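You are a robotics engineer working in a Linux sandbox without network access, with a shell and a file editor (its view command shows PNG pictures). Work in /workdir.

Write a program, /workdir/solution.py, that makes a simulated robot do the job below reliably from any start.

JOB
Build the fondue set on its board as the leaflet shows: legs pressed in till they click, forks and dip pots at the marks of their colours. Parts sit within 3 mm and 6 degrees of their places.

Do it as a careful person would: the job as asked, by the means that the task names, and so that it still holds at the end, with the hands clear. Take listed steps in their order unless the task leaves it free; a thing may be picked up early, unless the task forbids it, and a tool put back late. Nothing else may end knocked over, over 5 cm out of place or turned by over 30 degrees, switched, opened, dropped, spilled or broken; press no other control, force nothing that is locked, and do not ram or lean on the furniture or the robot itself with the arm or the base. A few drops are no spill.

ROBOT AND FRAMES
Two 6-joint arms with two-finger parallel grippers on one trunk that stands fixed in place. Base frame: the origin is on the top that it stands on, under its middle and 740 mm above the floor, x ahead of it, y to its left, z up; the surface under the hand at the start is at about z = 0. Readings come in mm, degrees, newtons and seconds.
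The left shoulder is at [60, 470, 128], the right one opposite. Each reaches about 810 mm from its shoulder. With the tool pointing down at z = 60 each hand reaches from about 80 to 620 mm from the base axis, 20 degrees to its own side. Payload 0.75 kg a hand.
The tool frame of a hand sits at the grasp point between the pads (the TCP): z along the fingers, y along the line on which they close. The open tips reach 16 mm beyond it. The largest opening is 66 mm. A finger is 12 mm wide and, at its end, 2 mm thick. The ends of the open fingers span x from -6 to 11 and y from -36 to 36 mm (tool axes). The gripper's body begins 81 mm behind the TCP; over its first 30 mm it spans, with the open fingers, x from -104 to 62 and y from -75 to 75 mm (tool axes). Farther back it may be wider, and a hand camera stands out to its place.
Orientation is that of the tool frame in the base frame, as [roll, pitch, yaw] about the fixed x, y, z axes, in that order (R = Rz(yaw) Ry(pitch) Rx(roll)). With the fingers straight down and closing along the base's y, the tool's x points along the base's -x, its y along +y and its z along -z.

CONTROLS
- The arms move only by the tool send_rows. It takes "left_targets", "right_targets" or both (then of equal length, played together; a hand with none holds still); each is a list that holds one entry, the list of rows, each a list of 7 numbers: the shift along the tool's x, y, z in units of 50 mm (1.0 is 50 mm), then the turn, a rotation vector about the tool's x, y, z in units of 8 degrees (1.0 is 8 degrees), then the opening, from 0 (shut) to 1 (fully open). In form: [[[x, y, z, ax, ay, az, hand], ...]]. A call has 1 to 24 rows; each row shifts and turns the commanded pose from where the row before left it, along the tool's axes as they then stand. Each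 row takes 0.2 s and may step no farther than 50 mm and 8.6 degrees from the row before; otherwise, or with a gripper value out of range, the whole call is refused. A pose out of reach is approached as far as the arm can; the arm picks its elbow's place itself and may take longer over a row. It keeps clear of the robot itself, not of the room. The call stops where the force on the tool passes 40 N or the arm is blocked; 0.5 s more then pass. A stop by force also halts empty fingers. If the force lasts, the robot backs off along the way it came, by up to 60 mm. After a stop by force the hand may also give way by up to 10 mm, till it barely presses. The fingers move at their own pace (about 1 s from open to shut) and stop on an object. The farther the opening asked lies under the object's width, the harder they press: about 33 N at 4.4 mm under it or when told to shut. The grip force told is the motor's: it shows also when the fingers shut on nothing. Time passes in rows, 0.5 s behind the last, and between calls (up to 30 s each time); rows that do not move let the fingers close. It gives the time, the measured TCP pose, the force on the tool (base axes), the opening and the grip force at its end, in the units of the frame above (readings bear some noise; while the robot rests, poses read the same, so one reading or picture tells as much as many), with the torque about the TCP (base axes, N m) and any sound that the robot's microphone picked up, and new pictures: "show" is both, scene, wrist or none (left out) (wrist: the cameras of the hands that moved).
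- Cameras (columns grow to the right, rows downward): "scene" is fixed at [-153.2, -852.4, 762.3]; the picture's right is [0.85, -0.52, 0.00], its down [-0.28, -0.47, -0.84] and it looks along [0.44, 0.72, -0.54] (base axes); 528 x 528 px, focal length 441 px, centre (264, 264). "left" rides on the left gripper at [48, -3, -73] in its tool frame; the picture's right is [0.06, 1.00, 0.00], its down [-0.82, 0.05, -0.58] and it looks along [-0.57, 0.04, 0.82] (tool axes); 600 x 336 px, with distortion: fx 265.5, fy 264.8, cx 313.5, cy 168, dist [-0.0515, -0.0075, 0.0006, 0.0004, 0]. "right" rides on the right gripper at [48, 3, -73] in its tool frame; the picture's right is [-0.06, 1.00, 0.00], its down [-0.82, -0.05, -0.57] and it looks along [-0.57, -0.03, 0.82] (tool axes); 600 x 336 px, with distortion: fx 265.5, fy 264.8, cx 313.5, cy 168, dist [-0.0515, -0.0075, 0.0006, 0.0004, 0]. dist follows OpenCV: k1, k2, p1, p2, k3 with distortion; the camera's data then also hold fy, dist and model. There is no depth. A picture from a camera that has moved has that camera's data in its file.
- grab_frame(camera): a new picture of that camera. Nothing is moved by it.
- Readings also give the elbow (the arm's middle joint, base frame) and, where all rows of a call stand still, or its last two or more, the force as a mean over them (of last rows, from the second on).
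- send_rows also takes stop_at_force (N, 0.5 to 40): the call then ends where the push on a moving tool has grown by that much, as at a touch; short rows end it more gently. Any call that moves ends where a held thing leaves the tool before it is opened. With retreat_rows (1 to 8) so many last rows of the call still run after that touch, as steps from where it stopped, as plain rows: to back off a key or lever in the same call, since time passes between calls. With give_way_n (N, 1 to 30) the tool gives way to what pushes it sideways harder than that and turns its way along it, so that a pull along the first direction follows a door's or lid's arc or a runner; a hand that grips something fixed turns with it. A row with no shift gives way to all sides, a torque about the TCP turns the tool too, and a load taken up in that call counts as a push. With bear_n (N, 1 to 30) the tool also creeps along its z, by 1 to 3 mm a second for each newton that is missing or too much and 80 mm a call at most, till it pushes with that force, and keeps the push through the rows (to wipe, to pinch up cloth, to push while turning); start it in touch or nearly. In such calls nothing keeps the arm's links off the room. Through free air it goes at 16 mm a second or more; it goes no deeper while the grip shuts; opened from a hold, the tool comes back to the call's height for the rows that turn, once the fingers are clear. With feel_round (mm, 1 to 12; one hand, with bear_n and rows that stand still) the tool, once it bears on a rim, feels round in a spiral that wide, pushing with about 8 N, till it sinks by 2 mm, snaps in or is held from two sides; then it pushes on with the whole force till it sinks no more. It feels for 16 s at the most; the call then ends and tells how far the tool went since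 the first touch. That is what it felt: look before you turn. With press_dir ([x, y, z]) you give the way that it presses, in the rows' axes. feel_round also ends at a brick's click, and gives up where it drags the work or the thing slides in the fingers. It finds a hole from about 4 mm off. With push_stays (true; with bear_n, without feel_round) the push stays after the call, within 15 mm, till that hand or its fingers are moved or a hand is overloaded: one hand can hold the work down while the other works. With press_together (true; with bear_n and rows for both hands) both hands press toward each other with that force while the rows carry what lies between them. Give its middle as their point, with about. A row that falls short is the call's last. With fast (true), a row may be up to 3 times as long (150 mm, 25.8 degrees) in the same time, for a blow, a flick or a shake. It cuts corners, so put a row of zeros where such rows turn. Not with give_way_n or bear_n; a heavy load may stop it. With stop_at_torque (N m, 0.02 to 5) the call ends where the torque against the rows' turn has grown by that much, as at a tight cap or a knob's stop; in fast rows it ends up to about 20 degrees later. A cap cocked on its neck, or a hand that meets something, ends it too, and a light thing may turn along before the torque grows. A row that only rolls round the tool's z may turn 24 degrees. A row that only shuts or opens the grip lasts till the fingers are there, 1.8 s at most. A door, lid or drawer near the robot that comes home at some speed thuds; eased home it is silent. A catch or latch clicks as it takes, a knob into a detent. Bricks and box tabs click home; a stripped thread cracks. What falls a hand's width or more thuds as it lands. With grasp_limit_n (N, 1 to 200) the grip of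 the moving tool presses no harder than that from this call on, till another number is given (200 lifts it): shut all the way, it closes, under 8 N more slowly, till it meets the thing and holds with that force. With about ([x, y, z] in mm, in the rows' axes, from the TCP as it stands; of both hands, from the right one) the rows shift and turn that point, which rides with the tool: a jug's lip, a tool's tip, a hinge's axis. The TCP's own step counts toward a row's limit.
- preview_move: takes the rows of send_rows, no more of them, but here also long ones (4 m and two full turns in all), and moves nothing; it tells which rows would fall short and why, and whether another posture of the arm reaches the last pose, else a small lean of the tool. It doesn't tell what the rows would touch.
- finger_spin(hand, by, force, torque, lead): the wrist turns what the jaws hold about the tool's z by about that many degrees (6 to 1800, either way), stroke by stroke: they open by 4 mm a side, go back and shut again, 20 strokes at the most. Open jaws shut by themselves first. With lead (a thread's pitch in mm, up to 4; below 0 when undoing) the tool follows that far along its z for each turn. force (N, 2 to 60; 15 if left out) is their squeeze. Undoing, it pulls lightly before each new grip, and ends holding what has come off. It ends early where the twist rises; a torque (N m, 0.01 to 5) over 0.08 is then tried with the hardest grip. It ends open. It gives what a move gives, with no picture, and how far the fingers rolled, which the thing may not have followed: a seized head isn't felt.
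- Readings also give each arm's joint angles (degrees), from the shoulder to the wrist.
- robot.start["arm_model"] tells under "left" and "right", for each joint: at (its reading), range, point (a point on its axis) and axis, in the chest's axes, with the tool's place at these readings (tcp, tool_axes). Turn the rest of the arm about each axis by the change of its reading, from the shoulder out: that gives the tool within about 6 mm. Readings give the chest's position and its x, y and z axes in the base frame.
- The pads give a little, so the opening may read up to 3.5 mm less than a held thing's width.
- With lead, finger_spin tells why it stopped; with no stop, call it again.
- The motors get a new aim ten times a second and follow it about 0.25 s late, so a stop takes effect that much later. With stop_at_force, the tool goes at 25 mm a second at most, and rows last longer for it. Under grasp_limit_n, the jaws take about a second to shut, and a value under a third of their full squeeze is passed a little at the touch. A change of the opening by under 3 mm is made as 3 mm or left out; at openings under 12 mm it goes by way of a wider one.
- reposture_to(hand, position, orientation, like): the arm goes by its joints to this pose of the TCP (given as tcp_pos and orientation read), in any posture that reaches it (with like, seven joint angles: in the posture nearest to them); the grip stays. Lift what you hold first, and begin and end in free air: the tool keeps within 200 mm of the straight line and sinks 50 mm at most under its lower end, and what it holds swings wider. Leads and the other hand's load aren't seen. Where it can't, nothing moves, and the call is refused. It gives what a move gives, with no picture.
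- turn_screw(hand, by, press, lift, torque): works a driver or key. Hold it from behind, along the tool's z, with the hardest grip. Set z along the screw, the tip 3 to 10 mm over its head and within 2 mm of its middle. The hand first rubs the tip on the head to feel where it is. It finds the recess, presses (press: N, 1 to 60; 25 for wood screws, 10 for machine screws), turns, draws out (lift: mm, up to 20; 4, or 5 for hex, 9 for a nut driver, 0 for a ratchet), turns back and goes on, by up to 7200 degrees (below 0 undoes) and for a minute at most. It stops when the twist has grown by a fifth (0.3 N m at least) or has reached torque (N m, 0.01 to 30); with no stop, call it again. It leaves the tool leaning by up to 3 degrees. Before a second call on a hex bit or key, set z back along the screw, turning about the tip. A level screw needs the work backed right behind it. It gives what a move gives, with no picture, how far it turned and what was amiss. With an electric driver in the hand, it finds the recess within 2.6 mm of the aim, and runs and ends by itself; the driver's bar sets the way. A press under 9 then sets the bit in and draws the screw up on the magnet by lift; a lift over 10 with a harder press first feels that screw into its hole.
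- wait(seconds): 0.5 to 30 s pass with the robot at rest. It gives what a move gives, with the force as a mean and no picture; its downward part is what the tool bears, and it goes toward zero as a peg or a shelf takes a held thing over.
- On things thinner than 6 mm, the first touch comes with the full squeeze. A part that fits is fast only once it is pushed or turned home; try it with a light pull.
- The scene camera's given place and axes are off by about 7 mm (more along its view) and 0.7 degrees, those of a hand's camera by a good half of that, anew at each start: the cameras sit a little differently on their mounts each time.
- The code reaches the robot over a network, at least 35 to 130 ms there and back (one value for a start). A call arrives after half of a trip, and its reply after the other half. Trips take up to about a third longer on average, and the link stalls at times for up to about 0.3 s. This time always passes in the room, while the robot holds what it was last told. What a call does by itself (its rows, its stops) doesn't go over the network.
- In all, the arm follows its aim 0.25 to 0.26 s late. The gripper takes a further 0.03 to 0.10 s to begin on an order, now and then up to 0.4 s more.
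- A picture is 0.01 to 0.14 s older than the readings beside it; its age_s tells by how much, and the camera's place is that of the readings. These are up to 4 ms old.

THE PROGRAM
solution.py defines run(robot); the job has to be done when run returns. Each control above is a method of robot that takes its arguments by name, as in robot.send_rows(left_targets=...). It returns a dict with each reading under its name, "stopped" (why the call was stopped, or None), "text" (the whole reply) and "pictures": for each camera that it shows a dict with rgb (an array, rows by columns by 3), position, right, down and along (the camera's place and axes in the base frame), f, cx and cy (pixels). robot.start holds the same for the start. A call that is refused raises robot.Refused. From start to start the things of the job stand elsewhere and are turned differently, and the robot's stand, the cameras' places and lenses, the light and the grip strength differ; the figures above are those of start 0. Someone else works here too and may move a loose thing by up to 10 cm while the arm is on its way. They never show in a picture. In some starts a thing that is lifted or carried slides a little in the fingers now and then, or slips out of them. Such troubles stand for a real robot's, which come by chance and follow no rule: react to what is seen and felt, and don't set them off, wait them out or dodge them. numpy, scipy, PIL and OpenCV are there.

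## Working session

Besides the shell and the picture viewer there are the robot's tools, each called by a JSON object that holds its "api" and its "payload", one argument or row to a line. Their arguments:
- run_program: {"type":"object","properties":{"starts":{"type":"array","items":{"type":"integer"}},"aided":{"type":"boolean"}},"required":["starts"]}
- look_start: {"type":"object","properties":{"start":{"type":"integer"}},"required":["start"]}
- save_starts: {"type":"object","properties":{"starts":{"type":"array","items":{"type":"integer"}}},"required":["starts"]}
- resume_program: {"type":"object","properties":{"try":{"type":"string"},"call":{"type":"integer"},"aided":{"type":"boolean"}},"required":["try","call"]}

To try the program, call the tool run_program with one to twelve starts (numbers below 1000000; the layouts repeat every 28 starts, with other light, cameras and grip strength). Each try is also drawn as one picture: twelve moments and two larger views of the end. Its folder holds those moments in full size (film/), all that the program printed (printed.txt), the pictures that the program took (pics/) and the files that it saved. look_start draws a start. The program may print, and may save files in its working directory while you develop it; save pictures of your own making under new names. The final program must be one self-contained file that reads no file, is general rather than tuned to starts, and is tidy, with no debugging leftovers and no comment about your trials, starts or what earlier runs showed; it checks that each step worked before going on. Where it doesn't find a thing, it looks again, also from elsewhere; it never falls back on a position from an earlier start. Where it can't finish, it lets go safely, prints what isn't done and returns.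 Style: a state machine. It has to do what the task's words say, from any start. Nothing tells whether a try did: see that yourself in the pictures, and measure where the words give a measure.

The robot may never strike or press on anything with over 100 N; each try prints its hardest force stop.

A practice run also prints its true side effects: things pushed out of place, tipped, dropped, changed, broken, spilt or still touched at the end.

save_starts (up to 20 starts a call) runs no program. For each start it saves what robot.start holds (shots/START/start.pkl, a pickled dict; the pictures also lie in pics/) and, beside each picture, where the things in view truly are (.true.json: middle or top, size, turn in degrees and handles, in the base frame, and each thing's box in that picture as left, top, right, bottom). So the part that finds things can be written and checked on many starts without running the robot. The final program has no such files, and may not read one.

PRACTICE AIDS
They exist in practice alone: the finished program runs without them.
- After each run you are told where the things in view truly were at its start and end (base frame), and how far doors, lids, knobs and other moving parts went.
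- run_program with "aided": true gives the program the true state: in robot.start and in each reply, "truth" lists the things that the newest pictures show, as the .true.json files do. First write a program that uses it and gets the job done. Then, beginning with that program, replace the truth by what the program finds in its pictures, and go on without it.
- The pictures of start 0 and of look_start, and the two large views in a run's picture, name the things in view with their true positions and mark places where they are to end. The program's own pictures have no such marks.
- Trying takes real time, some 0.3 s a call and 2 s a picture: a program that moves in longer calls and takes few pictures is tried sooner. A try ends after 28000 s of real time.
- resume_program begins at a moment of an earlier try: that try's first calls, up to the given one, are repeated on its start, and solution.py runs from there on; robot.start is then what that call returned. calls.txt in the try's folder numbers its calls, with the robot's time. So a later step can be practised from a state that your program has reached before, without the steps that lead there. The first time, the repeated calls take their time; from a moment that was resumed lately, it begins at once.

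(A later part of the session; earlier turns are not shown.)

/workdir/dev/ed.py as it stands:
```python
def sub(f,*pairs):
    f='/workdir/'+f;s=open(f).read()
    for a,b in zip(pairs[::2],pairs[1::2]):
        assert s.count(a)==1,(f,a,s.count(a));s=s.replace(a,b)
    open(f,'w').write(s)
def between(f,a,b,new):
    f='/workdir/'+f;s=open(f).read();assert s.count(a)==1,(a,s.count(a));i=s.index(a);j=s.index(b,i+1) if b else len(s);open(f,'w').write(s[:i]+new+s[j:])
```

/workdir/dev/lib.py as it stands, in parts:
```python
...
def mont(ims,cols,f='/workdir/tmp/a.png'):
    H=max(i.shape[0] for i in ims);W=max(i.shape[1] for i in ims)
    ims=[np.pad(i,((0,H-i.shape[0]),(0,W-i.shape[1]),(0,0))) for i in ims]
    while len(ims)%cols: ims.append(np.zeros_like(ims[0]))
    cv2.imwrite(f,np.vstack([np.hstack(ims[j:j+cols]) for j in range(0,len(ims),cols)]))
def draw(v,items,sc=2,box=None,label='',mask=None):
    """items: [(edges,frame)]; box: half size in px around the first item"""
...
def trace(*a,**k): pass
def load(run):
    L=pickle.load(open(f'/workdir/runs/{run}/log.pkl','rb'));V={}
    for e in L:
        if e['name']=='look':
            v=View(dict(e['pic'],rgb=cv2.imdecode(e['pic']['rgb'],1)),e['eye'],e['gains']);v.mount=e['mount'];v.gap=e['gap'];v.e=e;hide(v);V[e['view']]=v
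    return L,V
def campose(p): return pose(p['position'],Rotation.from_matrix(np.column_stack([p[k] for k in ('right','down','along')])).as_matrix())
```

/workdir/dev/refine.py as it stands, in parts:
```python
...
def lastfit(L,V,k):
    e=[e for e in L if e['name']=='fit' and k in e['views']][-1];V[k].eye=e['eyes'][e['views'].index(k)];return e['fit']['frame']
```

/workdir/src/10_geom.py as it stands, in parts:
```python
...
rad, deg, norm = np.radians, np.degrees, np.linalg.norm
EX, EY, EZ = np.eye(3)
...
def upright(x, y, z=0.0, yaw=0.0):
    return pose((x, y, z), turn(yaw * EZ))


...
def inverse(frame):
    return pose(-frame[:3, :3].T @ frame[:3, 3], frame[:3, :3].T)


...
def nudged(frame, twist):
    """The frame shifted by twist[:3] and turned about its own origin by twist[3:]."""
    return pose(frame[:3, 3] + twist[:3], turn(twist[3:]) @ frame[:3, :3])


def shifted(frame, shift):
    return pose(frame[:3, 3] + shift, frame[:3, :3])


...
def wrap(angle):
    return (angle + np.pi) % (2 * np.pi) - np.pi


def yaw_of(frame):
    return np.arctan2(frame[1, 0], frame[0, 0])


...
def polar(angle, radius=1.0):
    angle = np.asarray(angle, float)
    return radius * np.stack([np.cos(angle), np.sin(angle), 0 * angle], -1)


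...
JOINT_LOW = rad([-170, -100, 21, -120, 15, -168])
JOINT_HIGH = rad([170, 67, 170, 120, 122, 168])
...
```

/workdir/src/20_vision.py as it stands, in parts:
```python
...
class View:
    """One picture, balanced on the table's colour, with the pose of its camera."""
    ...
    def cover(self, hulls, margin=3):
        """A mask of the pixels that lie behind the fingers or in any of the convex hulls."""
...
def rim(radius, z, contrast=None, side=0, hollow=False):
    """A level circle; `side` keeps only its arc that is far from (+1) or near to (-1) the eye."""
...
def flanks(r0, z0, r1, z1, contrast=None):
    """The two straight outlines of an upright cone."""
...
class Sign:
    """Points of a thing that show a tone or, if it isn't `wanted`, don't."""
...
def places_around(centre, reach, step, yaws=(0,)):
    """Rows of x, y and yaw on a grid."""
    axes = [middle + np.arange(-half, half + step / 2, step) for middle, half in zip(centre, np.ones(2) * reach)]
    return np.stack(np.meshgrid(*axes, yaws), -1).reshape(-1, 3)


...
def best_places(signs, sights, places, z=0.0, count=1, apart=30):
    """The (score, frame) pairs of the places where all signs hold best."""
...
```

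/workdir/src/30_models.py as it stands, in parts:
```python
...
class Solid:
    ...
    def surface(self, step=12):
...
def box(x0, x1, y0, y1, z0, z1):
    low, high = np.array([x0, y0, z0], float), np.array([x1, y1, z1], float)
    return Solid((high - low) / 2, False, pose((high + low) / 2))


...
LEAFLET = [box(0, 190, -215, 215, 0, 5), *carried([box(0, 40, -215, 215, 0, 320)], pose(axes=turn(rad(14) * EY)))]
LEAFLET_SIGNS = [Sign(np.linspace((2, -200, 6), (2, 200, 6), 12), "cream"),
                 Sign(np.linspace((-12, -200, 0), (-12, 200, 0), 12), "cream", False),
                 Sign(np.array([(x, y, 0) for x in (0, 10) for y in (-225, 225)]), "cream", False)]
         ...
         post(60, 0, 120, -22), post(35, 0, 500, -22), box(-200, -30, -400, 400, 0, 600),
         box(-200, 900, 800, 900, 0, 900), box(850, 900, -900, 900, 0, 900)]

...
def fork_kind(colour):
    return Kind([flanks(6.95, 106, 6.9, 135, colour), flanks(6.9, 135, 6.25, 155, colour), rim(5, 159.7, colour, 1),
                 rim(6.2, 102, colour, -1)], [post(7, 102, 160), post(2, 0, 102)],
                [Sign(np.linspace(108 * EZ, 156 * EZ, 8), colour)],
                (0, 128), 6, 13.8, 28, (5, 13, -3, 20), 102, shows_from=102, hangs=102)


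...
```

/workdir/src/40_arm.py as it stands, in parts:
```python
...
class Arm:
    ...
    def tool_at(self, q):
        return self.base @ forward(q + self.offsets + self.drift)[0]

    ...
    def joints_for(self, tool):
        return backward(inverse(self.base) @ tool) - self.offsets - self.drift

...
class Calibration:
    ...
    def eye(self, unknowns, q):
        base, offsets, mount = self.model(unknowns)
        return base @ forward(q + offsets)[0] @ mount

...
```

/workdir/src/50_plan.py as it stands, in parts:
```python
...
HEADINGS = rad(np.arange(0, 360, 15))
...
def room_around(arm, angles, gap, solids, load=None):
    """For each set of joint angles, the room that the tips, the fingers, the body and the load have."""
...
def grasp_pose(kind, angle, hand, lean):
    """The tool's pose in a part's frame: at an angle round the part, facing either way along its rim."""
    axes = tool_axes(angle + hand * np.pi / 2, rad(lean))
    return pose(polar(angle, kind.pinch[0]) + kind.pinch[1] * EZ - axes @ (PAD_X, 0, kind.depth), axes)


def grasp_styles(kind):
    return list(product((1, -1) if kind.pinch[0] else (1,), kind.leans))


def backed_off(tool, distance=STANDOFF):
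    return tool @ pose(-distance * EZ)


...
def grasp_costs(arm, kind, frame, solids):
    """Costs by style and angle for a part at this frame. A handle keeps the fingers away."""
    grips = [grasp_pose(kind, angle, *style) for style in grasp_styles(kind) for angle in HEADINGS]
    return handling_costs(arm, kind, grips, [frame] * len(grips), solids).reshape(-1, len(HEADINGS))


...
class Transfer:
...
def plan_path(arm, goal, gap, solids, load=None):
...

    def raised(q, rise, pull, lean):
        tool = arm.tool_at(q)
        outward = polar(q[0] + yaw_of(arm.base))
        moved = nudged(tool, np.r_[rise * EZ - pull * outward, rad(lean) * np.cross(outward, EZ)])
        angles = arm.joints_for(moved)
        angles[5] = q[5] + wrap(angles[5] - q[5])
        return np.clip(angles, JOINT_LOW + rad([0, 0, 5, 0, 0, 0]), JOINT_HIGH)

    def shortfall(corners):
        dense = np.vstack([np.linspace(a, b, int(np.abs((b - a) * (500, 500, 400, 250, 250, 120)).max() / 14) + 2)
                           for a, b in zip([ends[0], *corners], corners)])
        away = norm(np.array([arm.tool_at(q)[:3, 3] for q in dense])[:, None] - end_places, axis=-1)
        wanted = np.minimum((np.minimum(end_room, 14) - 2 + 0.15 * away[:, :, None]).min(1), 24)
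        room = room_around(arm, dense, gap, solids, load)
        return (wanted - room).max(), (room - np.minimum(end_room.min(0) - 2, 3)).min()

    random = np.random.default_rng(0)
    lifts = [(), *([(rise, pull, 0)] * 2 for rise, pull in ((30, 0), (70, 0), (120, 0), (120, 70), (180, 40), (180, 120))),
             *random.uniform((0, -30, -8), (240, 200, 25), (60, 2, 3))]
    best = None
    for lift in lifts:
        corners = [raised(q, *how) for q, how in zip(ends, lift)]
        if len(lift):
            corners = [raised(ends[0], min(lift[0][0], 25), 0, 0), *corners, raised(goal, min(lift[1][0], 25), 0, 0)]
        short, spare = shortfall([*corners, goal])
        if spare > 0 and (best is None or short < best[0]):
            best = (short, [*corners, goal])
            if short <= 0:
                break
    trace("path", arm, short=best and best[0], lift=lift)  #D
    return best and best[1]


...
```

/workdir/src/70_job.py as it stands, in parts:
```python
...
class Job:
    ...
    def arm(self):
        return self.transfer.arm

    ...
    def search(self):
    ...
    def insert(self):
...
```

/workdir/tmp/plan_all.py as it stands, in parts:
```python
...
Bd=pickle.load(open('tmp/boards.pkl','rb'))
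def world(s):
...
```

View /workdir/tmp/a.png

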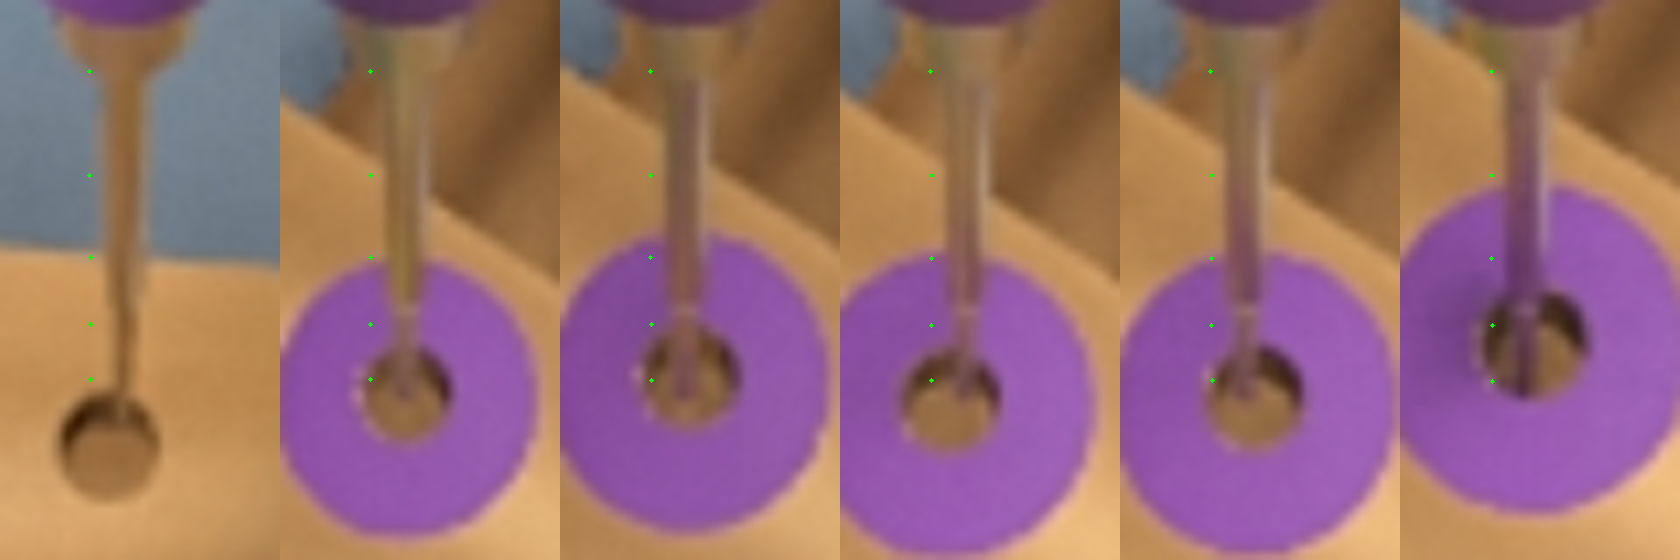

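```bash
cd /workdir && export OMP_NUM_THREADS=1 OPENBLAS_NUM_THREADS=1; cat > tmp/f2.py <<'E'
import sys;sys.path.insert(0,'/workdir/dev')
from refine import *
L,V=load('017_start0')
def make(p,c='purple'):
    return [flanks(p[0],107,p[1],130,c),flanks(p[1],130,p[2],153,c),rim(p[3],p[4],c,1),rim(p[5],p[6],c,-1),rim(p[7],p[8],c,1)]
for k in (30,31,33,34,35,36,37,38,39,40): lastfit(L,V,k)
f0=lastfit(L,V,31)
for e in L:
    if e['name']=='look' and e['view']==32: V[32].eye=e['eye']
g=[([V[30],V[31],V[32]],f0,[3,3,.3,.3,.3,.01],-1e9)]
for k in (34,35,36,38,39):
    v=V[k];tool=v.eye@inverse(v.mount);v.mask=v.cover([],0)*0;
    g.append(([v],lastfit(L,V,k),[.3,.3,.3,.05,.05,.01],-1e9))
ims=[]
for k,f in ((31,f0),(32,f0),(35,g[2][1]),(45,lastfit(L,V,44))):
    v=V[k];v2=View.__new__(View);vars(v2).update(vars(v));v2.rgb=255*(np.clip(v.rgb,0,255)/255)**.7
    E=fork_kind('purple').edges;ims.append(draw(v2,[(E,shifted(f,0*EZ))],4,80,k))
    ims[-1]=ims[-1][:,150:-150]
mont(ims,4)
E
rm -f tmp/a.png; python3 tmp/f2.py
```

```text
(no output)
```

View /workdir/tmp/a.png

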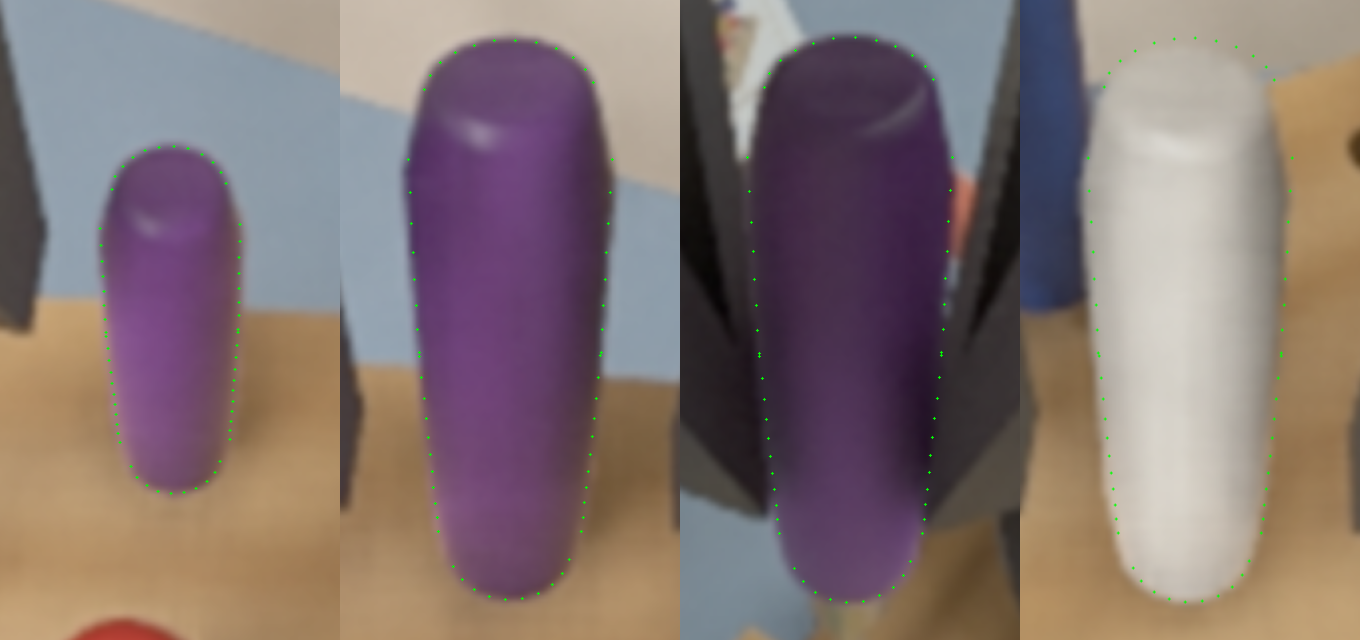

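```bash
cd /workdir && export OMP_NUM_THREADS=1 OPENBLAS_NUM_THREADS=1; cat tmp/plan_all.py; python3 - <<'E'
import pickle,glob
for r in ('010_start10','011_start10','012_start0','014_start0','016_start0','017_start0'):
    try: L=pickle.load(open(f'runs/{r}/log.pkl','rb'))
    except Exception as e: continue
    part='';o={}
    for e in L:
        if e['name']=='state': part=e['part']
        if e['name']=='held': o.setdefault(part,[]).append(round(e['gap'],1))
    print(r,{k:(min(v),max(v)) for k,v in o.items()})
E
ls runs; python3 -c "
import json;d=json.load(open('shots/1/pics/'+sorted(f for f in __import__('os').listdir('shots/1/pics') if 'scene.true' in f)[0]));print(str(d)[:900])"
```

```text
import sys;sys.path.insert(0,'dev')
import lib
from lib import *
import json,time,types
Bd=pickle.load(open('tmp/boards.pkl','rb'))
def world(s):
    st=pickle.load(open(f'shots/{s}/start.pkl','rb'));T={}
    for c in ('scene','left','right'):
        for t in json.load(open(f'shots/{s}/pics/000_{c}.true.json'))['things']: T[t['name']]=t
    W=inverse(upright(*Bd[s][0]));arms=[Arm(types.SimpleNamespace(start=st),x) for x in ('left','right')]
    for a in arms: a.base=W@a.shoulder;a.q=overlook(a,0,250)
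    P=parts_in_order();fix=BOARD+carried(ROBOT,W)+carried(LEAFLET,upright(190,80))
    fk=[(n,t) for n,t in T.items() if 'fork' in n];n,t=fk[0];yaw=rad(t['yaw']+90)
    rack=W@upright(*t['centre'][:2],0,yaw)@upright(*-np.array(RACK_FORKS[n.split()[0]]));fix+=carried(RACK,rack)
    for p in P:
        c=p.name.split()[0]
        if c=='leg': p.frame=rack@upright(*RACK_LEGS[int(p.name[-1])-1],9)
        elif 'fork' in p.name: p.frame=rack@upright(*RACK_FORKS[c],26)
        else:
            m=[t for n,t in T.items() if n.endswith(p.name) and (p.name!='pot' or n=='fondue pot') or p.name=='snuffer' and 'snuff' in n]
            if not m: continue
            t=m[0];p.frame=W@upright(*t['centre'][:2],t['foot_top_z'][0],rad(t['yaw']+90))
            if p.name=='pot': p.frame=p.frame@upright(-29,0)
            if 'ring' in p.name: fix+=carried(RING_STAND,shifted(p.frame,-18*EZ))
    return arms,P,fix
if __name__=='__main__':
  log=[];lib.trace=lambda n,a,**k:log.append((n,a.side,k))
  for s in map(int,sys.argv[1:]):
    arms,P,fix=world(s);o=[];t0=time.time()
    for p in P:
        if p.frame is None: o.append(p.name[:6]+'?');continue
        txt=''
        for leg in range(3):
            so=fix+[x for q in P if q is not p for x in q.solids];t=plan_transfer(arms,p,so);k=[l for l in log if l[0]=='plan'][-1][2]
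            if t is None: txt+='XXX';break
            txt+=f"{t.arm.side[0].upper()}{k['style'][1]}:{k['cost']:.0f}"+('' if t.final else f"@{k['goal'].astype(int).tolist()}".replace(' ',''))
            a=t.arm;load=apply(inverse(t.grasp),np.vstack([x.surface() for x in p.kind.solids]));up=(p.kind.sink+HOVER)*EZ
            for goal,g,so2,ld,nxt in ((backed_off(p.frame@t.grasp),p.kind.opening,so+p.solids,None,shifted(p.frame@t.grasp,up)),(shifted(t.goal@t.grasp,up),p.kind.width,so,load,backed_off(t.goal@t.grasp))):
                c=plan_path(a,a.joints_for(goal),g,so2,ld);sh=log[-1][2]['short']
                if c is None: txt+='(NOPATH)'
                elif sh>0: txt+=f'(s{sh:.0f})'
                a.q=a.joints_for(nxt)
            p.frame=t.goal
            if t.final: break
        p.frame=p.seat;o.append(p.name[:2]+p.name[-1]+' '+txt)
    print(s,Bd[s][0].round(),round(time.time()-t0),'s',' | '.join(o),flush=True)
012_start0 {'burner': (58.8, 58.8), 'snuffer': (13.3, 13.3), 'leg 1': (11.5, 11.9), 'leg 2': (11.5, 11.9)}
014_start0 {'leg 1': (11.9, 11.9), 'leg 2': (11.5, 11.9), 'leg 3': (11.5, 11.9), 'trivet ring': (30.8, 30.8), 'pot': (4.5, 4.5)}
016_start0 {'pot': (5.9, 5.9), 'lid': (24.8, 24.8), 'blue dip pot': (49.0, 49.7)}
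017_start0 {'blue dip pot': (49.7, 49.7), 'yellow dip pot': (48.6, 48.6), 'green dip pot': (49.3, 49.3), 'purple fork': (13.3, 13.3), 'white fork': (13.3, 13.3)}
002_start1
004_start9
005_start10
005_start23
005_start3
006_start0
007_start0
007_start21
007_start26
008_start0
008_start21
008_start26
009_start0
009_start10
010_start0
011_start0
012_start0
013_start0
014_start0
015_start0
016_start0
017_start0
{'time_s': 0.0, 'things': [{'name': 'red fondue fork', 'centre': [276.0, 640.0, 106.0], 'size': [15.0, 15.0, 160.0], 'yaw': -98.0, 'tilt': 0, 'foot_top_z': [26.0, 186.0], 'box': [101, 369, 115, 384]}, {'name': 'yellow fondue fork', 'centre': [330.0, 673.0, 106.0], 'size': [15.0, 15.0, 160.0], 'yaw': -98.0, 'tilt': 0, 'foot_top_z': [26.0, 186.0], 'box': [73, 365, 87, 380]}, {'name': 'green fondue fork', 'centre': [325.0, 633.0, 106.0], 'size': [15.0, 15.0, 160.0], 'yaw': -98.0, 'tilt': 0, 'foot_top_z': [26.0, 186.0], 'box': [90, 353, 103, 369]}, {'name': 'blue fondue fork', 'centre': [231.0, 686.0, 106.0], 'size': [15.0, 15.0, 160.0], 'yaw': -98.0, 'tilt': 0, 'foot_top_z': [26.0, 186.0], 'box': [96, 398, 111, 413]}, {'name': 'white fondue fork', 'centre': [226.0, 647.0, 106.0], 'size': [15.0, 15.0, 160.0], 'yaw': -98.0, 'tilt': 0, 'foot_top_z': [26.0, 186.0], 'box': [114, 385, 127, 400]},
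```

```bash
cd /workdir && export OMP_NUM_THREADS=1 OPENBLAS_NUM_THREADS=1; grep -h "leaflet" runs/00[789]*/trace.txt runs/012*/trace.txt | cut -c1-120; sed -i 's/upright(190,80)/upright(200,110,0,-.1)/' tmp/plan_all.py; (timeout 560 python3 tmp/plan_all.py $(seq 0 2 27) > tmp/pa0.txt 2>&1 &  timeout 560 python3 tmp/plan_all.py $(seq 1 2 27) > tmp/pa1.txt 2>&1; wait); cat tmp/pa0.txt tmp/pa1.txt | sort -n | python3 -c "
import sys,re
for l in sys.stdin:
    h,*r=l.strip().split(' s ',1)
    if not r: print(l);continue
    print(h,[x for x in r[0].split(' | ') if re.search(r'X|NOP|@|\(s[4-9]|\(s\d\d|:[5-9]|:\d\d',x)])"
```

```text
66 135   leaflet score=0.95 frame=[[203.33 113.33   0.  ] r[ 0.  0. -6.]]
62 119   leaflet score=0.94 frame=[[145.  15.   0.] r[0. 0. 3.]]
62 117   leaflet score=0.95 frame=[[270.    66.67   0.  ] r[0. 0. 2.]]
67 138   leaflet score=0.95 frame=[[205. 115.   0.] r[ 0.  0. -6.]]
69 143   leaflet score=0.97 frame=[[220.    23.33   0.  ] r[ 0.  0. -8.]]
67 144   leaflet score=0.95 frame=[[202.5 112.5   0. ] r[ 0.  0. -6.]]
0 [328.  67.] 10 ['le1 L30:3(s4)', 'le2 L30:3(s6)', 'le3 L30:3(s6)']
1 [316. 138.] 13 ['le1 L30:3(s4)', 'le2 L30:2(s6)', 'pot R0:6@[-34,-155,22]L0:0']
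2 [332. 149.] 12 ['bur XXX', 'snr XXX', 'le1 L30:3(s8)', 'le2 L30:2(s8)', 'le3 L30:3(s5)', 'pot R0:6@[-200,-160,0]L0:0', 'lid R5:6@[-200,-80,0]L5:0']
3 [295.  67.] 11 ['bur L-5:6(s0)(s4)', 'snr XXX', 'le2 L30:3(s6)', 'le3 L30:3(s6)']
4 [ 324. -136.] 15 ['bur L5:8@[-200,80,0]R5:2', 'snr L5:8@[-50,155,130]R5:2', 'le1 L36:5(s8)', 'le2 L36:3(NOPATH)', 'le3 L20:7(s7)', 'puk L5:8@[-50,175,28](s4)R20:1(s6)']
5 [312. 152.] 11 ['snr XXX', 'le1 L30:3(s5)', 'le2 L30:2(s7)', 'le3 L30:3(s5)', 'pot R0:6@[-200,-200,0]L0:0', 'lid R5:6@[-200,-240,0]L5:0']
6 [ 311. -158.] 16 ['bur L5:8@[-50,155,130]R5:2', 'snr L5:8@[-50,155,130]R5:2', 'le1 L36:6(NOPATH)', 'le2 L36:9@[0,135,119](s2)R10:0', 'le3 L36:9(s8)', 'puk L5:7@[-50,175,28]R20:1']
7 [ 297. -141.] 12 ['bur L5:8@[-50,155,130]R5:2', 'snr XXX', 'le1 L30:4(NOPATH)', 'le2 L36:3(s6)', 'le3 L20:8(s7)', 'puk L20:1(s4)']
8 [336. 138.] 12 ['bur L5:7', 'le1 L30:3(s5)', 'le2 L30:2(s7)', 'le3 L30:3(s4)', 'pot R0:6@[34,-155,22]L0:0', 'lid R5:6@[-200,-40,0]L5:0']
9 [301. -57.] 10 ['bur L15:5', 'le1 L30:3(s10)', 'le2 L30:2(s6)', 'le3 L30:3(s6)']
10 [305. -70.] 11 ['le2 L30:3(s6)', 'le3 L30:3(s6)']
11 [294. 142.] 12 ['bur L-5:5', 'le1 L30:3(s5)', 'le2 L30:2(s7)', 'le3 L30:3(s5)', 'pot R0:6@[34,-155,22]L0:0']
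12 [330. -26.] 10 ['bur XXX', 'snr L15:6', 'le2 L30:3(s6)', 'le3 L30:3(s6)']
13 [302. -56.] 10 ['snr XXX', 'le2 L30:2(s7)', 'le3 L30:3(s7)']
14 [270. 195.] 13 ['bur XXX', 'snr XXX', 'le1 L30:3(s4)', 'le2 L30:2(s10)', 'le3 L30:3(s8)', 'pot R0:6@[34,-155,22]L0:0', 'lid R5:6@[-34,-155,22]L5:0']
15 [309. 151.] 13 ['bur XXX', 'le1 L30:3(s5)', 'le2 L30:2(s7)', 'le3 L30:3(s6)', 'pot R0:6@[-34,-155,22]L0:0', 'lid R5:6@[-34,-155,22]L5:0']
16 [324. -57.] 12 ['bur XXX', 'le1 L30:3(s8)(s1)', 'le2 L30:2(s7)', 'le3 L30:3(s7)']
17 [292. -61.] 11 ['le2 L30:3(s6)', 'le3 L30:3(s6)']
18 [297. -38.] 11 ['bur XXX', 'snr XXX', 'le1 L30:3(s4)', 'le2 L30:2(s6)', 'yet R-5:7(s1)']
19 [316. 137.] 11 ['bur XXX', 'le1 L30:3(s6)', 'le2 L30:2(s7)', 'le3 L30:3(s7)', 'pot R0:6@[-160,-280,0]L0:0']
20 [320. -16.] 9 ['le1 L30:3(s5)', 'le2 L30:3(s6)', 'le3 L30:3(s6)']
21 [ 286. -210.] 17 ['bur XXX', 'snr L5:8@[-160,280,0]R5:2', 'le1 L36:9@[50,175,119](s2)R10:0', 'le2 L36:9@[50,175,119](s2)R10:0', 'le3 L30:9@[50,175,119](s2)R10:0', 'puk L13:7@[-50,175,28](s7)R5:0', 'whk L13:7@[-50,175,28]R5:0', 'blk L13:7@[-50,175,28]R5:0', 'grk L13:7@[-50,175,28](s0)R13:1']
22 [299. 128.] 13 ['snr L-5:9(s11)(s18)', 'le1 L30:3(s6)', 'le2 L30:2(s7)', 'le3 L30:3(s7)']
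23 [327.  59.] 11 ['bur XXX', 'snr L25:16@[-160,-40,0]L5:2', 'le1 L30:3(s6)', 'le2 L30:2(s7)', 'le3 L30:3(s7)']
24 [329. 151.] 13 ['bur XXX', 'le1 L30:3(s5)', 'le2 L30:2(s8)', 'le3 L30:3(s7)', 'pot R0:6@[34,-155,22]L0:0', 'lid R5:6@[-240,-40,0](s4)L5:0']
25 [311. 136.] 16 ['le2 L36:3(s7)', 'le3 L30:3(NOPATH)(NOPATH)', 'pot R0:6@[-34,-155,22]L0:0']
26 [319. 155.] 17 ['bur XXX', 'snr XXX', 'le1 L30:3(s6)', 'le2 L30:2(s6)', 'le3 L20:8(NOPATH)(NOPATH)', 'pot R0:6@[-34,-155,22]L0:0', 'lid R5:6@[-200,-80,0]L5:0']
27 [314. -32.] 12 ['snr XXX', 'le1 L30:3(s5)', 'le2 L30:3(s6)', 'le3 L30:3(s6)']
```

```bash
cd /workdir && export OMP_NUM_THREADS=1 OPENBLAS_NUM_THREADS=1; cat > tmp/top.py <<'E'
import sys;sys.path.insert(0,'tmp');sys.path.insert(0,'dev')
from plan_all import *
ims=[]
for s in map(int,sys.argv[1:]):
    arms,P,fix=world(s);im=np.full((400,470,3),255,np.uint8);sc=.52
    uv=lambda p:np.c_[(800-p[:,1])*sc,(370-p[:,0])*sc].astype(np.int32)
    for so,c in [(x,(0,0,0)) for x in fix]+[(x,(0,0,255) if p.name in('burner','snuffer') else (0,150,0)) for p in P for x in p.solids]:
        cv2.polylines(im,[cv2.convexHull(uv(so.surface(8)))],True,c,1)
    t=f'{s}'
    for p in P[:2]:
        if p.frame is None: continue
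        so=fix+[x for q in P if q is not p for x in q.solids]
        c=[grasp_costs(a,p.kind,p.frame,so).min() for a in arms]
        t+=f' {p.name[0]}{p.frame[:2,3].astype(int)} {c[0]:.0f}/{c[1]:.0f} r{norm(p.frame[:2,3]-arms[0].base[:2,3]):.0f}'
    cv2.putText(im,t,(2,390),0,.4,(255,0,0),1);ims.append(im)
mont(ims,3)
E
rm -f tmp/a.png; python3 tmp/top.py 2 3 12 14 15 18 21 23 26
```

```text
(no output)
```

View /workdir/tmp/a.png

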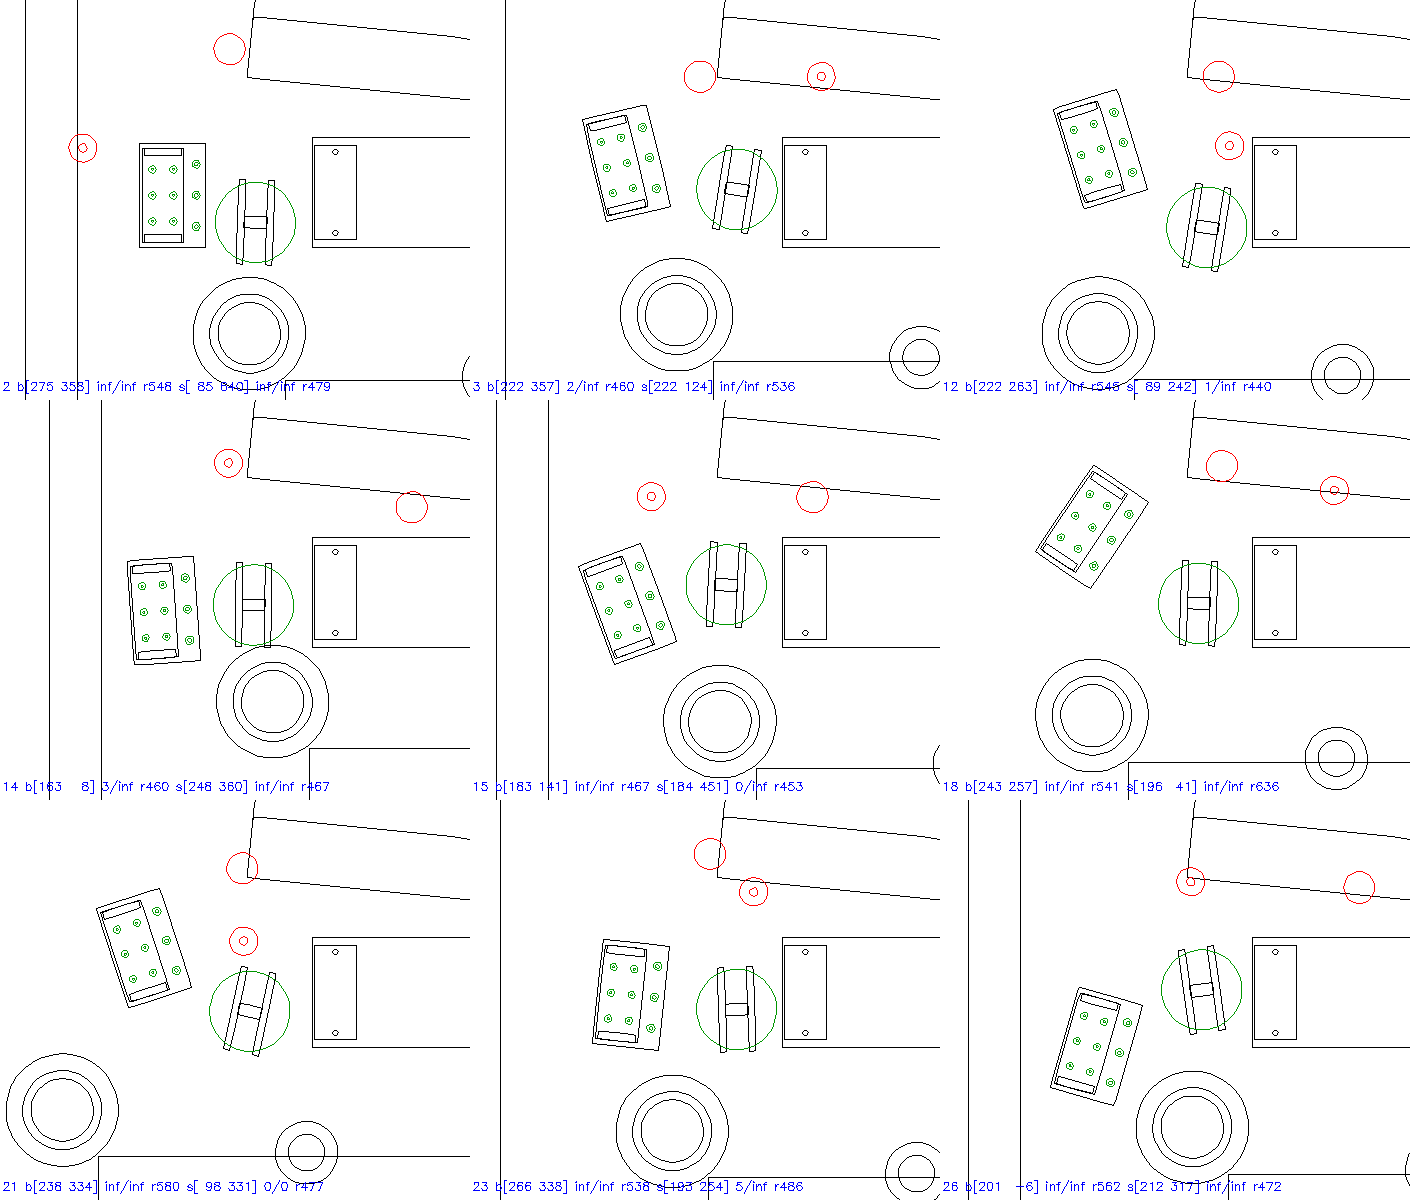

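```bash
cd /workdir && export OMP_NUM_THREADS=1 OPENBLAS_NUM_THREADS=1; cat > tmp/wall.py <<'E'
import sys;sys.path.insert(0,'tmp');sys.path.insert(0,'dev')
from plan_all import *
ims=[];out={}
for s in range(28):
    st=pickle.load(open(f'shots/{s}/start.pkl','rb'));p=st['pictures']['scene'];W=inverse(upright(*Bd[s][0]))
    v=View(p,W@campose(p),np.ones(3))
    pl=places_around((250, 50), (130, 250), 10, rad(np.arange(-36, 37, 3)))
    sg=[Sign(np.array([(2+z*.25,y,z) for y in (-200,200) for z in (20,100,200,280)]+[(5,y,10) for y in range(-180,181,60)]),'table',False),Sign(np.array([(-25,y,0) for y in range(-200,201,50)]+[(20,-235,0),(60,-235,0)]),'table'),LEAFLET_SIGNS[0]]
    sc,f=best_places(sg,[(v,v.hidden)],pl)[0];out[s]=f
    print(s,round(sc,2),f[:2,3].round(),round(deg(yaw_of(f))),end=' | ')
    if s in (0,2,14,21,26,12):
        B=np.array([(x,y,0) for x in range(0,1300,20) for y in (800,900,1000)]+[(x,y,0) for y in range(-900,1100,20) for x in (850,950,1050)])
        im=draw(v,[(np.vstack([x.surface(25) for x in LEAFLET]),f),(B,W)],1.3,None,s)[::-1,::-1][100:560,60:600];ims.append(im.copy())
pickle.dump(out,open('tmp/leaflets.pkl','wb'));mont(ims,3)
E
rm -f tmp/a.png; python3 tmp/wall.py
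```

```text
0 0.27 [187. -86.] -11 | 1 0.27 [261.  34.] 11 | 2 0.24 [214.  49.] -24 | 3 0.21 [272.  43.] -3 | 4 0.21 [184. 100.] 5 | 5 0.31 [ 254. -106.] -4 | 6 0.23 [207.   5.] 0 | 7 0.22 [259.  29.] 3 | 8 0.21 [263.  -9.] -3 | 9 0.22 [247.  96.] -12 | 10 0.22 [239.  23.] -8 | 11 0.21 [249. 100.] -4 | 12 0.22 [281. -29.] 3 | 13 0.22 [244.  31.] 7 | 14 0.21 [279.   5.] -9 | 15 0.3 [241.  25.] -1 | 16 0.31 [247. -12.] -5 | 17 0.3 [198.  39.] -18 | 18 0.27 [239. 120.] 1 | 19 0.3 [247.  19.] 8 | 20 0.33 [ 250. -185.] -6 | 21 0.24 [ 220. -197.] -35 | 22 0.3 [235.  -4.] -5 | 23 0.26 [186.  64.] 5 | 24 0.22 [266.  60.] 5 | 25 0.31 [250. -57.] 3 | 26 0.28 [282.  65.] 1 | 27 0.23 [ 198. -112.] -2 | 
```

View /workdir/tmp/a.png

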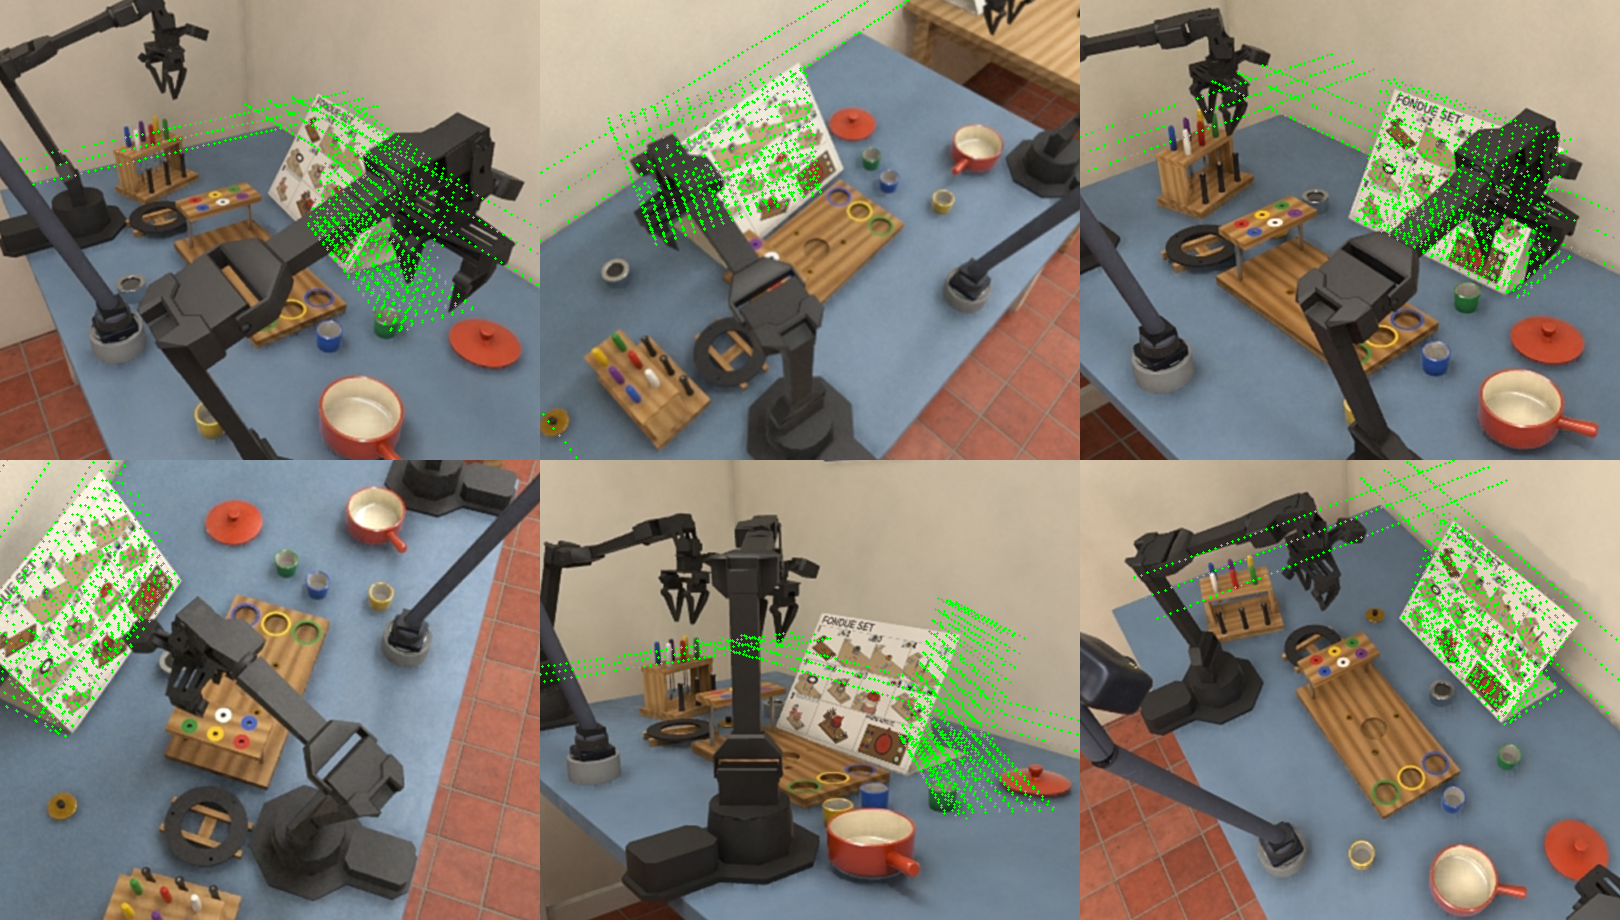

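```bash
cd /workdir && export OMP_NUM_THREADS=1 OPENBLAS_NUM_THREADS=1; cat dev/ed.py; cat > tmp/e.py <<'E'
import sys;sys.path.insert(0,'dev')
from ed import *
sub('src/30_models.py',"box(-200, 900, 800, 900, 0, 900), box(850, 900, -900, 900, 0, 900)]","box(800, 900, -900, 900, 0, 900),\n         box(-200, 900, 870, 900, 0, 900), box(-200, 900, -900, -870, 0, 900)]")
between('src/50_plan.py',"    def raised(q, rise, pull, lean):","    def shortfall",'''    def raised(q, back, rise, pull=0, lean=0):
        tool = backed_off(arm.tool_at(q), back)
        outward = polar(q[0] + yaw_of(arm.base))
        moved = nudged(tool, np.r_[rise * EZ - pull * outward, rad(lean) * np.cross(outward, EZ)])
        angles = arm.joints_for(moved)
        angles[5] = q[5] + wrap(angles[5] - q[5])
        return np.clip(angles, JOINT_LOW + rad([0, 0, 5, 0, 0, 0]), JOINT_HIGH)

''')
between('src/50_plan.py',"    random = np.random.default_rng(0)","    trace(\"path\"",'''    plain = [(30, 0), (70, 0), (120, 0), (120, 70), (180, 40), (180, 120)]
    lifts = [(), *([(back, *lift, 0)] * 2 for lift in plain for back in (0, 40)),
             *np.random.default_rng(0).uniform((0, 0, -30, -8), (70, 220, 200, 25), (80, 2, 4))]
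    best = None
    for lift in lifts:
        corners = [raised(q, *how) for q, how in zip(ends, lift)]
        if len(lift):
            first, last = (raised(q, how[0], np.clip(25 - how[0], 0, how[1])) for q, how in zip(ends, lift))
            corners = [first, *corners, last]
        short, spare = shortfall([*corners, goal])
        if spare > 0 and (best is None or short < best[0] - 1):
            best = (short, [*corners, goal])
            if short <= 1:
                break
''')
E
python3 tmp/e.py; grep -n "def shortfall\|trace(\"path" src/50_plan.py; sed -i 's/upright(200,110,0,-.1)/upright(290,60,0,0)/' tmp/plan_all.py; cat > tmp/pa.sh <<'E'
(timeout 560 python3 tmp/plan_all.py $(seq 0 2 27) > tmp/pa0.txt 2>&1 &  timeout 560 python3 tmp/plan_all.py $(seq 1 2 27) > tmp/pa1.txt 2>&1; wait); cat tmp/pa0.txt tmp/pa1.txt | sort -n | python3 -c "
import sys,re
for l in sys.stdin:
    h,*r=l.strip().split(' s ',1)
    if not r: print(l);continue
    b=[x for x in r[0].split(' | ') if re.search(r'$1',x)]
    if b: print(h.split()[0],*b,sep=' | ')"
E
bash tmp/pa.sh 'X|NOP|\(s[4-9]|\(s\d\d|\d:[5-9]$|:\d\d'
```

```text
def sub(f,*pairs):
    f='/workdir/'+f;s=open(f).read()
    for a,b in zip(pairs[::2],pairs[1::2]):
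        assert s.count(a)==1,(f,a,s.count(a));s=s.replace(a,b)
    open(f,'w').write(s)
def between(f,a,b,new):
    f='/workdir/'+f;s=open(f).read();assert s.count(a)==1,(a,s.count(a));i=s.index(a);j=s.index(b,i+1) if b else len(s);open(f,'w').write(s[:i]+new+s[j:])
152:    def shortfall(corners):
174:    trace("path", arm, short=best and best[0], lift=lift)  #D
0 | lid R25:1(s6)
4 | le1 L36:5 | le3 L20:7 | trg R20:1(s1)(s11) | puk L5:8@[-50,175,28](s0)R20:1(s6)
6 | le1 L36:6 | le3 L36:9
7 | le3 L20:8
10 | puk L5:0(s1)(s8)
16 | puk L5:0(s1)(s14)
18 | bur L-5:5
21 | puk L13:7@[-50,175,28](s6)R5:0
23 | lid R25:1(s7)
24 | bur L15:5
25 | le3 L30:3(NOPATH)(s19)
26 | le3 L20:8(s12)(s20)
```

```bash
cd /workdir && export OMP_NUM_THREADS=1 OPENBLAS_NUM_THREADS=1; cat > tmp/p25.py <<'E'
import sys;sys.path.insert(0,'tmp');sys.path.insert(0,'dev')
from plan_all import *
for s in (25,26,7,6,4):
    arms,P,fix=world(s);a=arms[0]
    for p in P[:2]: p.frame=p.seat
    for k in (2,3,4):
        p=P[k];so=fix+[x for q in P if q is not p for x in q.solids];c=grasp_costs(a,p.kind,p.frame,so)
        i,j=np.unravel_index(c.argmin(),c.shape);g=grasp_pose(p.kind,HEADINGS[j],*grasp_styles(p.kind)[i]);T=p.frame@g
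        Q=np.array([a.joints_for(t) for t in (T,backed_off(T),shifted(T,25*EZ))])
        cs=[grasp_costs(b,p.kind,p.seat,so).min(1).round(1) for b in arms]
        print(s,p.name,'r',norm(p.frame[:2,3]-a.base[:2,3]).round(),c.min(1).round(1),'seat',*cs,'q',deg(Q[1]).round(),'room',room_around(a,Q,32,so).round().tolist())
        p.frame=p.seat
E
python3 tmp/p25.py
```

```text
25 leg 1 r 227.0 [inf 3.3 inf 0.9 0.8] seat [0.  0.  0.  0.4 0.8] [inf inf inf inf  0.] q [ -3. -44. 154.  38.  59. -82.] room [[15.0, 22.0, 30.0], [30.0, 30.0, 30.0], [15.0, 21.0, 30.0]]
25 leg 2 r 206.0 [inf inf inf 2.4 1.3] seat [0. 0. 0. 0. 0.] [ 0.  0. inf  0.  0.] q [   2.  -38.  151.   38.   71. -104.] room [[24.0, 14.0, 28.0], [30.0, 30.0, 25.0], [19.0, 10.0, 30.0]]
25 leg 3 r 201.0 [inf 3.1 inf 0.8 1.2] seat [0.3 0.5 0.2 0.8 1. ] [inf inf inf inf 0.4] q [ 94. -53. 154. -25.  60.  56.] room [[12.0, 16.0, 22.0], [30.0, 30.0, 26.0], [12.0, 14.0, 30.0]]
26 leg 1 r 236.0 [inf 3.3 inf 1.  0.8] seat [0.  0.  0.  0.4 0.8] [inf inf inf inf inf] q [ -3. -42. 153.  38.  57. -80.] room [[20.0, 19.0, 29.0], [30.0, 30.0, 30.0], [20.0, 16.0, 30.0]]
26 leg 2 r 200.0 [inf 4.2 inf 1.2 1. ] seat [0. 0. 0. 0. 0.] [inf  0. inf  0.  0.] q [ -3. -49. 156.  38.  69. -90.] room [[30.0, 23.0, 30.0], [30.0, 30.0, 20.0], [24.0, 21.0, 30.0]]
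26 leg 3 r 179.0 [inf 6.8 inf inf 7.5] seat [0.2 0.5 0.2 0.8 1. ] [inf inf inf inf inf] q [ 77. -51. 150. -12.  65.  36.] room [[10.0, 5.0, 8.0], [22.0, 22.0, 24.0], [10.0, 5.0, 30.0]]
7 leg 1 r 302.0 [inf 4.3 inf 1.7 1.2] seat [inf inf inf 1.  2.1] [0. 0. 0. 0. 0.] q [ -39.   15.   99.   21.   96. -146.] room [[20.0, 19.0, 29.0], [30.0, 30.0, 30.0], [20.0, 16.0, 30.0]]
7 leg 2 r 268.0 [inf 4.5 inf 1.8 1.3] seat [inf inf inf inf 0.2] [0.  0.  0.  0.  0.2] q [ -47.   12.  103.   17.   97. -154.] room [[28.0, 19.0, 30.0], [30.0, 30.0, 30.0], [21.0, 16.0, 30.0]]
7 leg 3 r 244.0 [inf 4.6 inf 1.9 1.5] seat [inf 2.8 inf 6.4 5.9] [0. 0. 0. 0. 0.] q [ -56.   10.  106.   12.   98. -162.] room [[11.0, 16.0, 30.0], [30.0, 30.0, 30.0], [11.0, 16.0, 30.0]]
6 leg 1 r 307.0 [inf 4.3 inf 1.7 1.2] seat [inf inf inf inf 2.8] [0. 0. 0. 0. 0.] q [ -38.   16.   97.   20.   97. -147.] room [[20.0, 19.0, 29.0], [30.0, 30.0, 30.0], [20.0, 16.0, 30.0]]
6 leg 2 r 275.0 [inf 4.5 inf 1.8 1.3] seat [inf inf inf inf inf] [0.  0.  0.  0.  0.1] q [ -46.   13.  101.   16.   98. -155.] room [[28.0, 19.0, 30.0], [30.0, 30.0, 30.0], [21.0, 16.0, 30.0]]
6 leg 3 r 252.0 [inf 4.6 inf 2.  1.6] seat [inf inf inf inf 6.2] [0. 0. 0. 0. 0.] q [ -55.   12.  103.   11.   99. -162.] room [[11.0, 16.0, 30.0], [30.0, 30.0, 30.0], [11.0, 16.0, 30.0]]
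4 leg 1 r 347.0 [inf 4.  inf 1.5 1. ] seat [inf inf inf inf 2.2] [0. 0. 0. 0. 0.] q [ -54.   17.   95.   27.   92. -134.] room [[20.0, 19.0, 29.0], [30.0, 30.0, 30.0], [20.0, 16.0, 30.0]]
4 leg 2 r 299.0 [inf 4.1 inf 1.5 1.1] seat [inf inf inf inf 0.4] [0.  0.  0.  0.  0.1] q [ -61.   11.  104.   24.   92. -141.] room [[28.0, 19.0, 30.0], [30.0, 30.0, 30.0], [21.0, 16.0, 30.0]]
4 leg 3 r 257.0 [inf 4.1 inf 1.6 1.2] seat [inf 2.9 inf 6.3 5.9] [0. 0. 0. 0. 0.] q [ -69.    7.  110.   20.   94. -149.] room [[11.0, 16.0, 30.0], [30.0, 30.0, 30.0], [11.0, 16.0, 30.0]]
```

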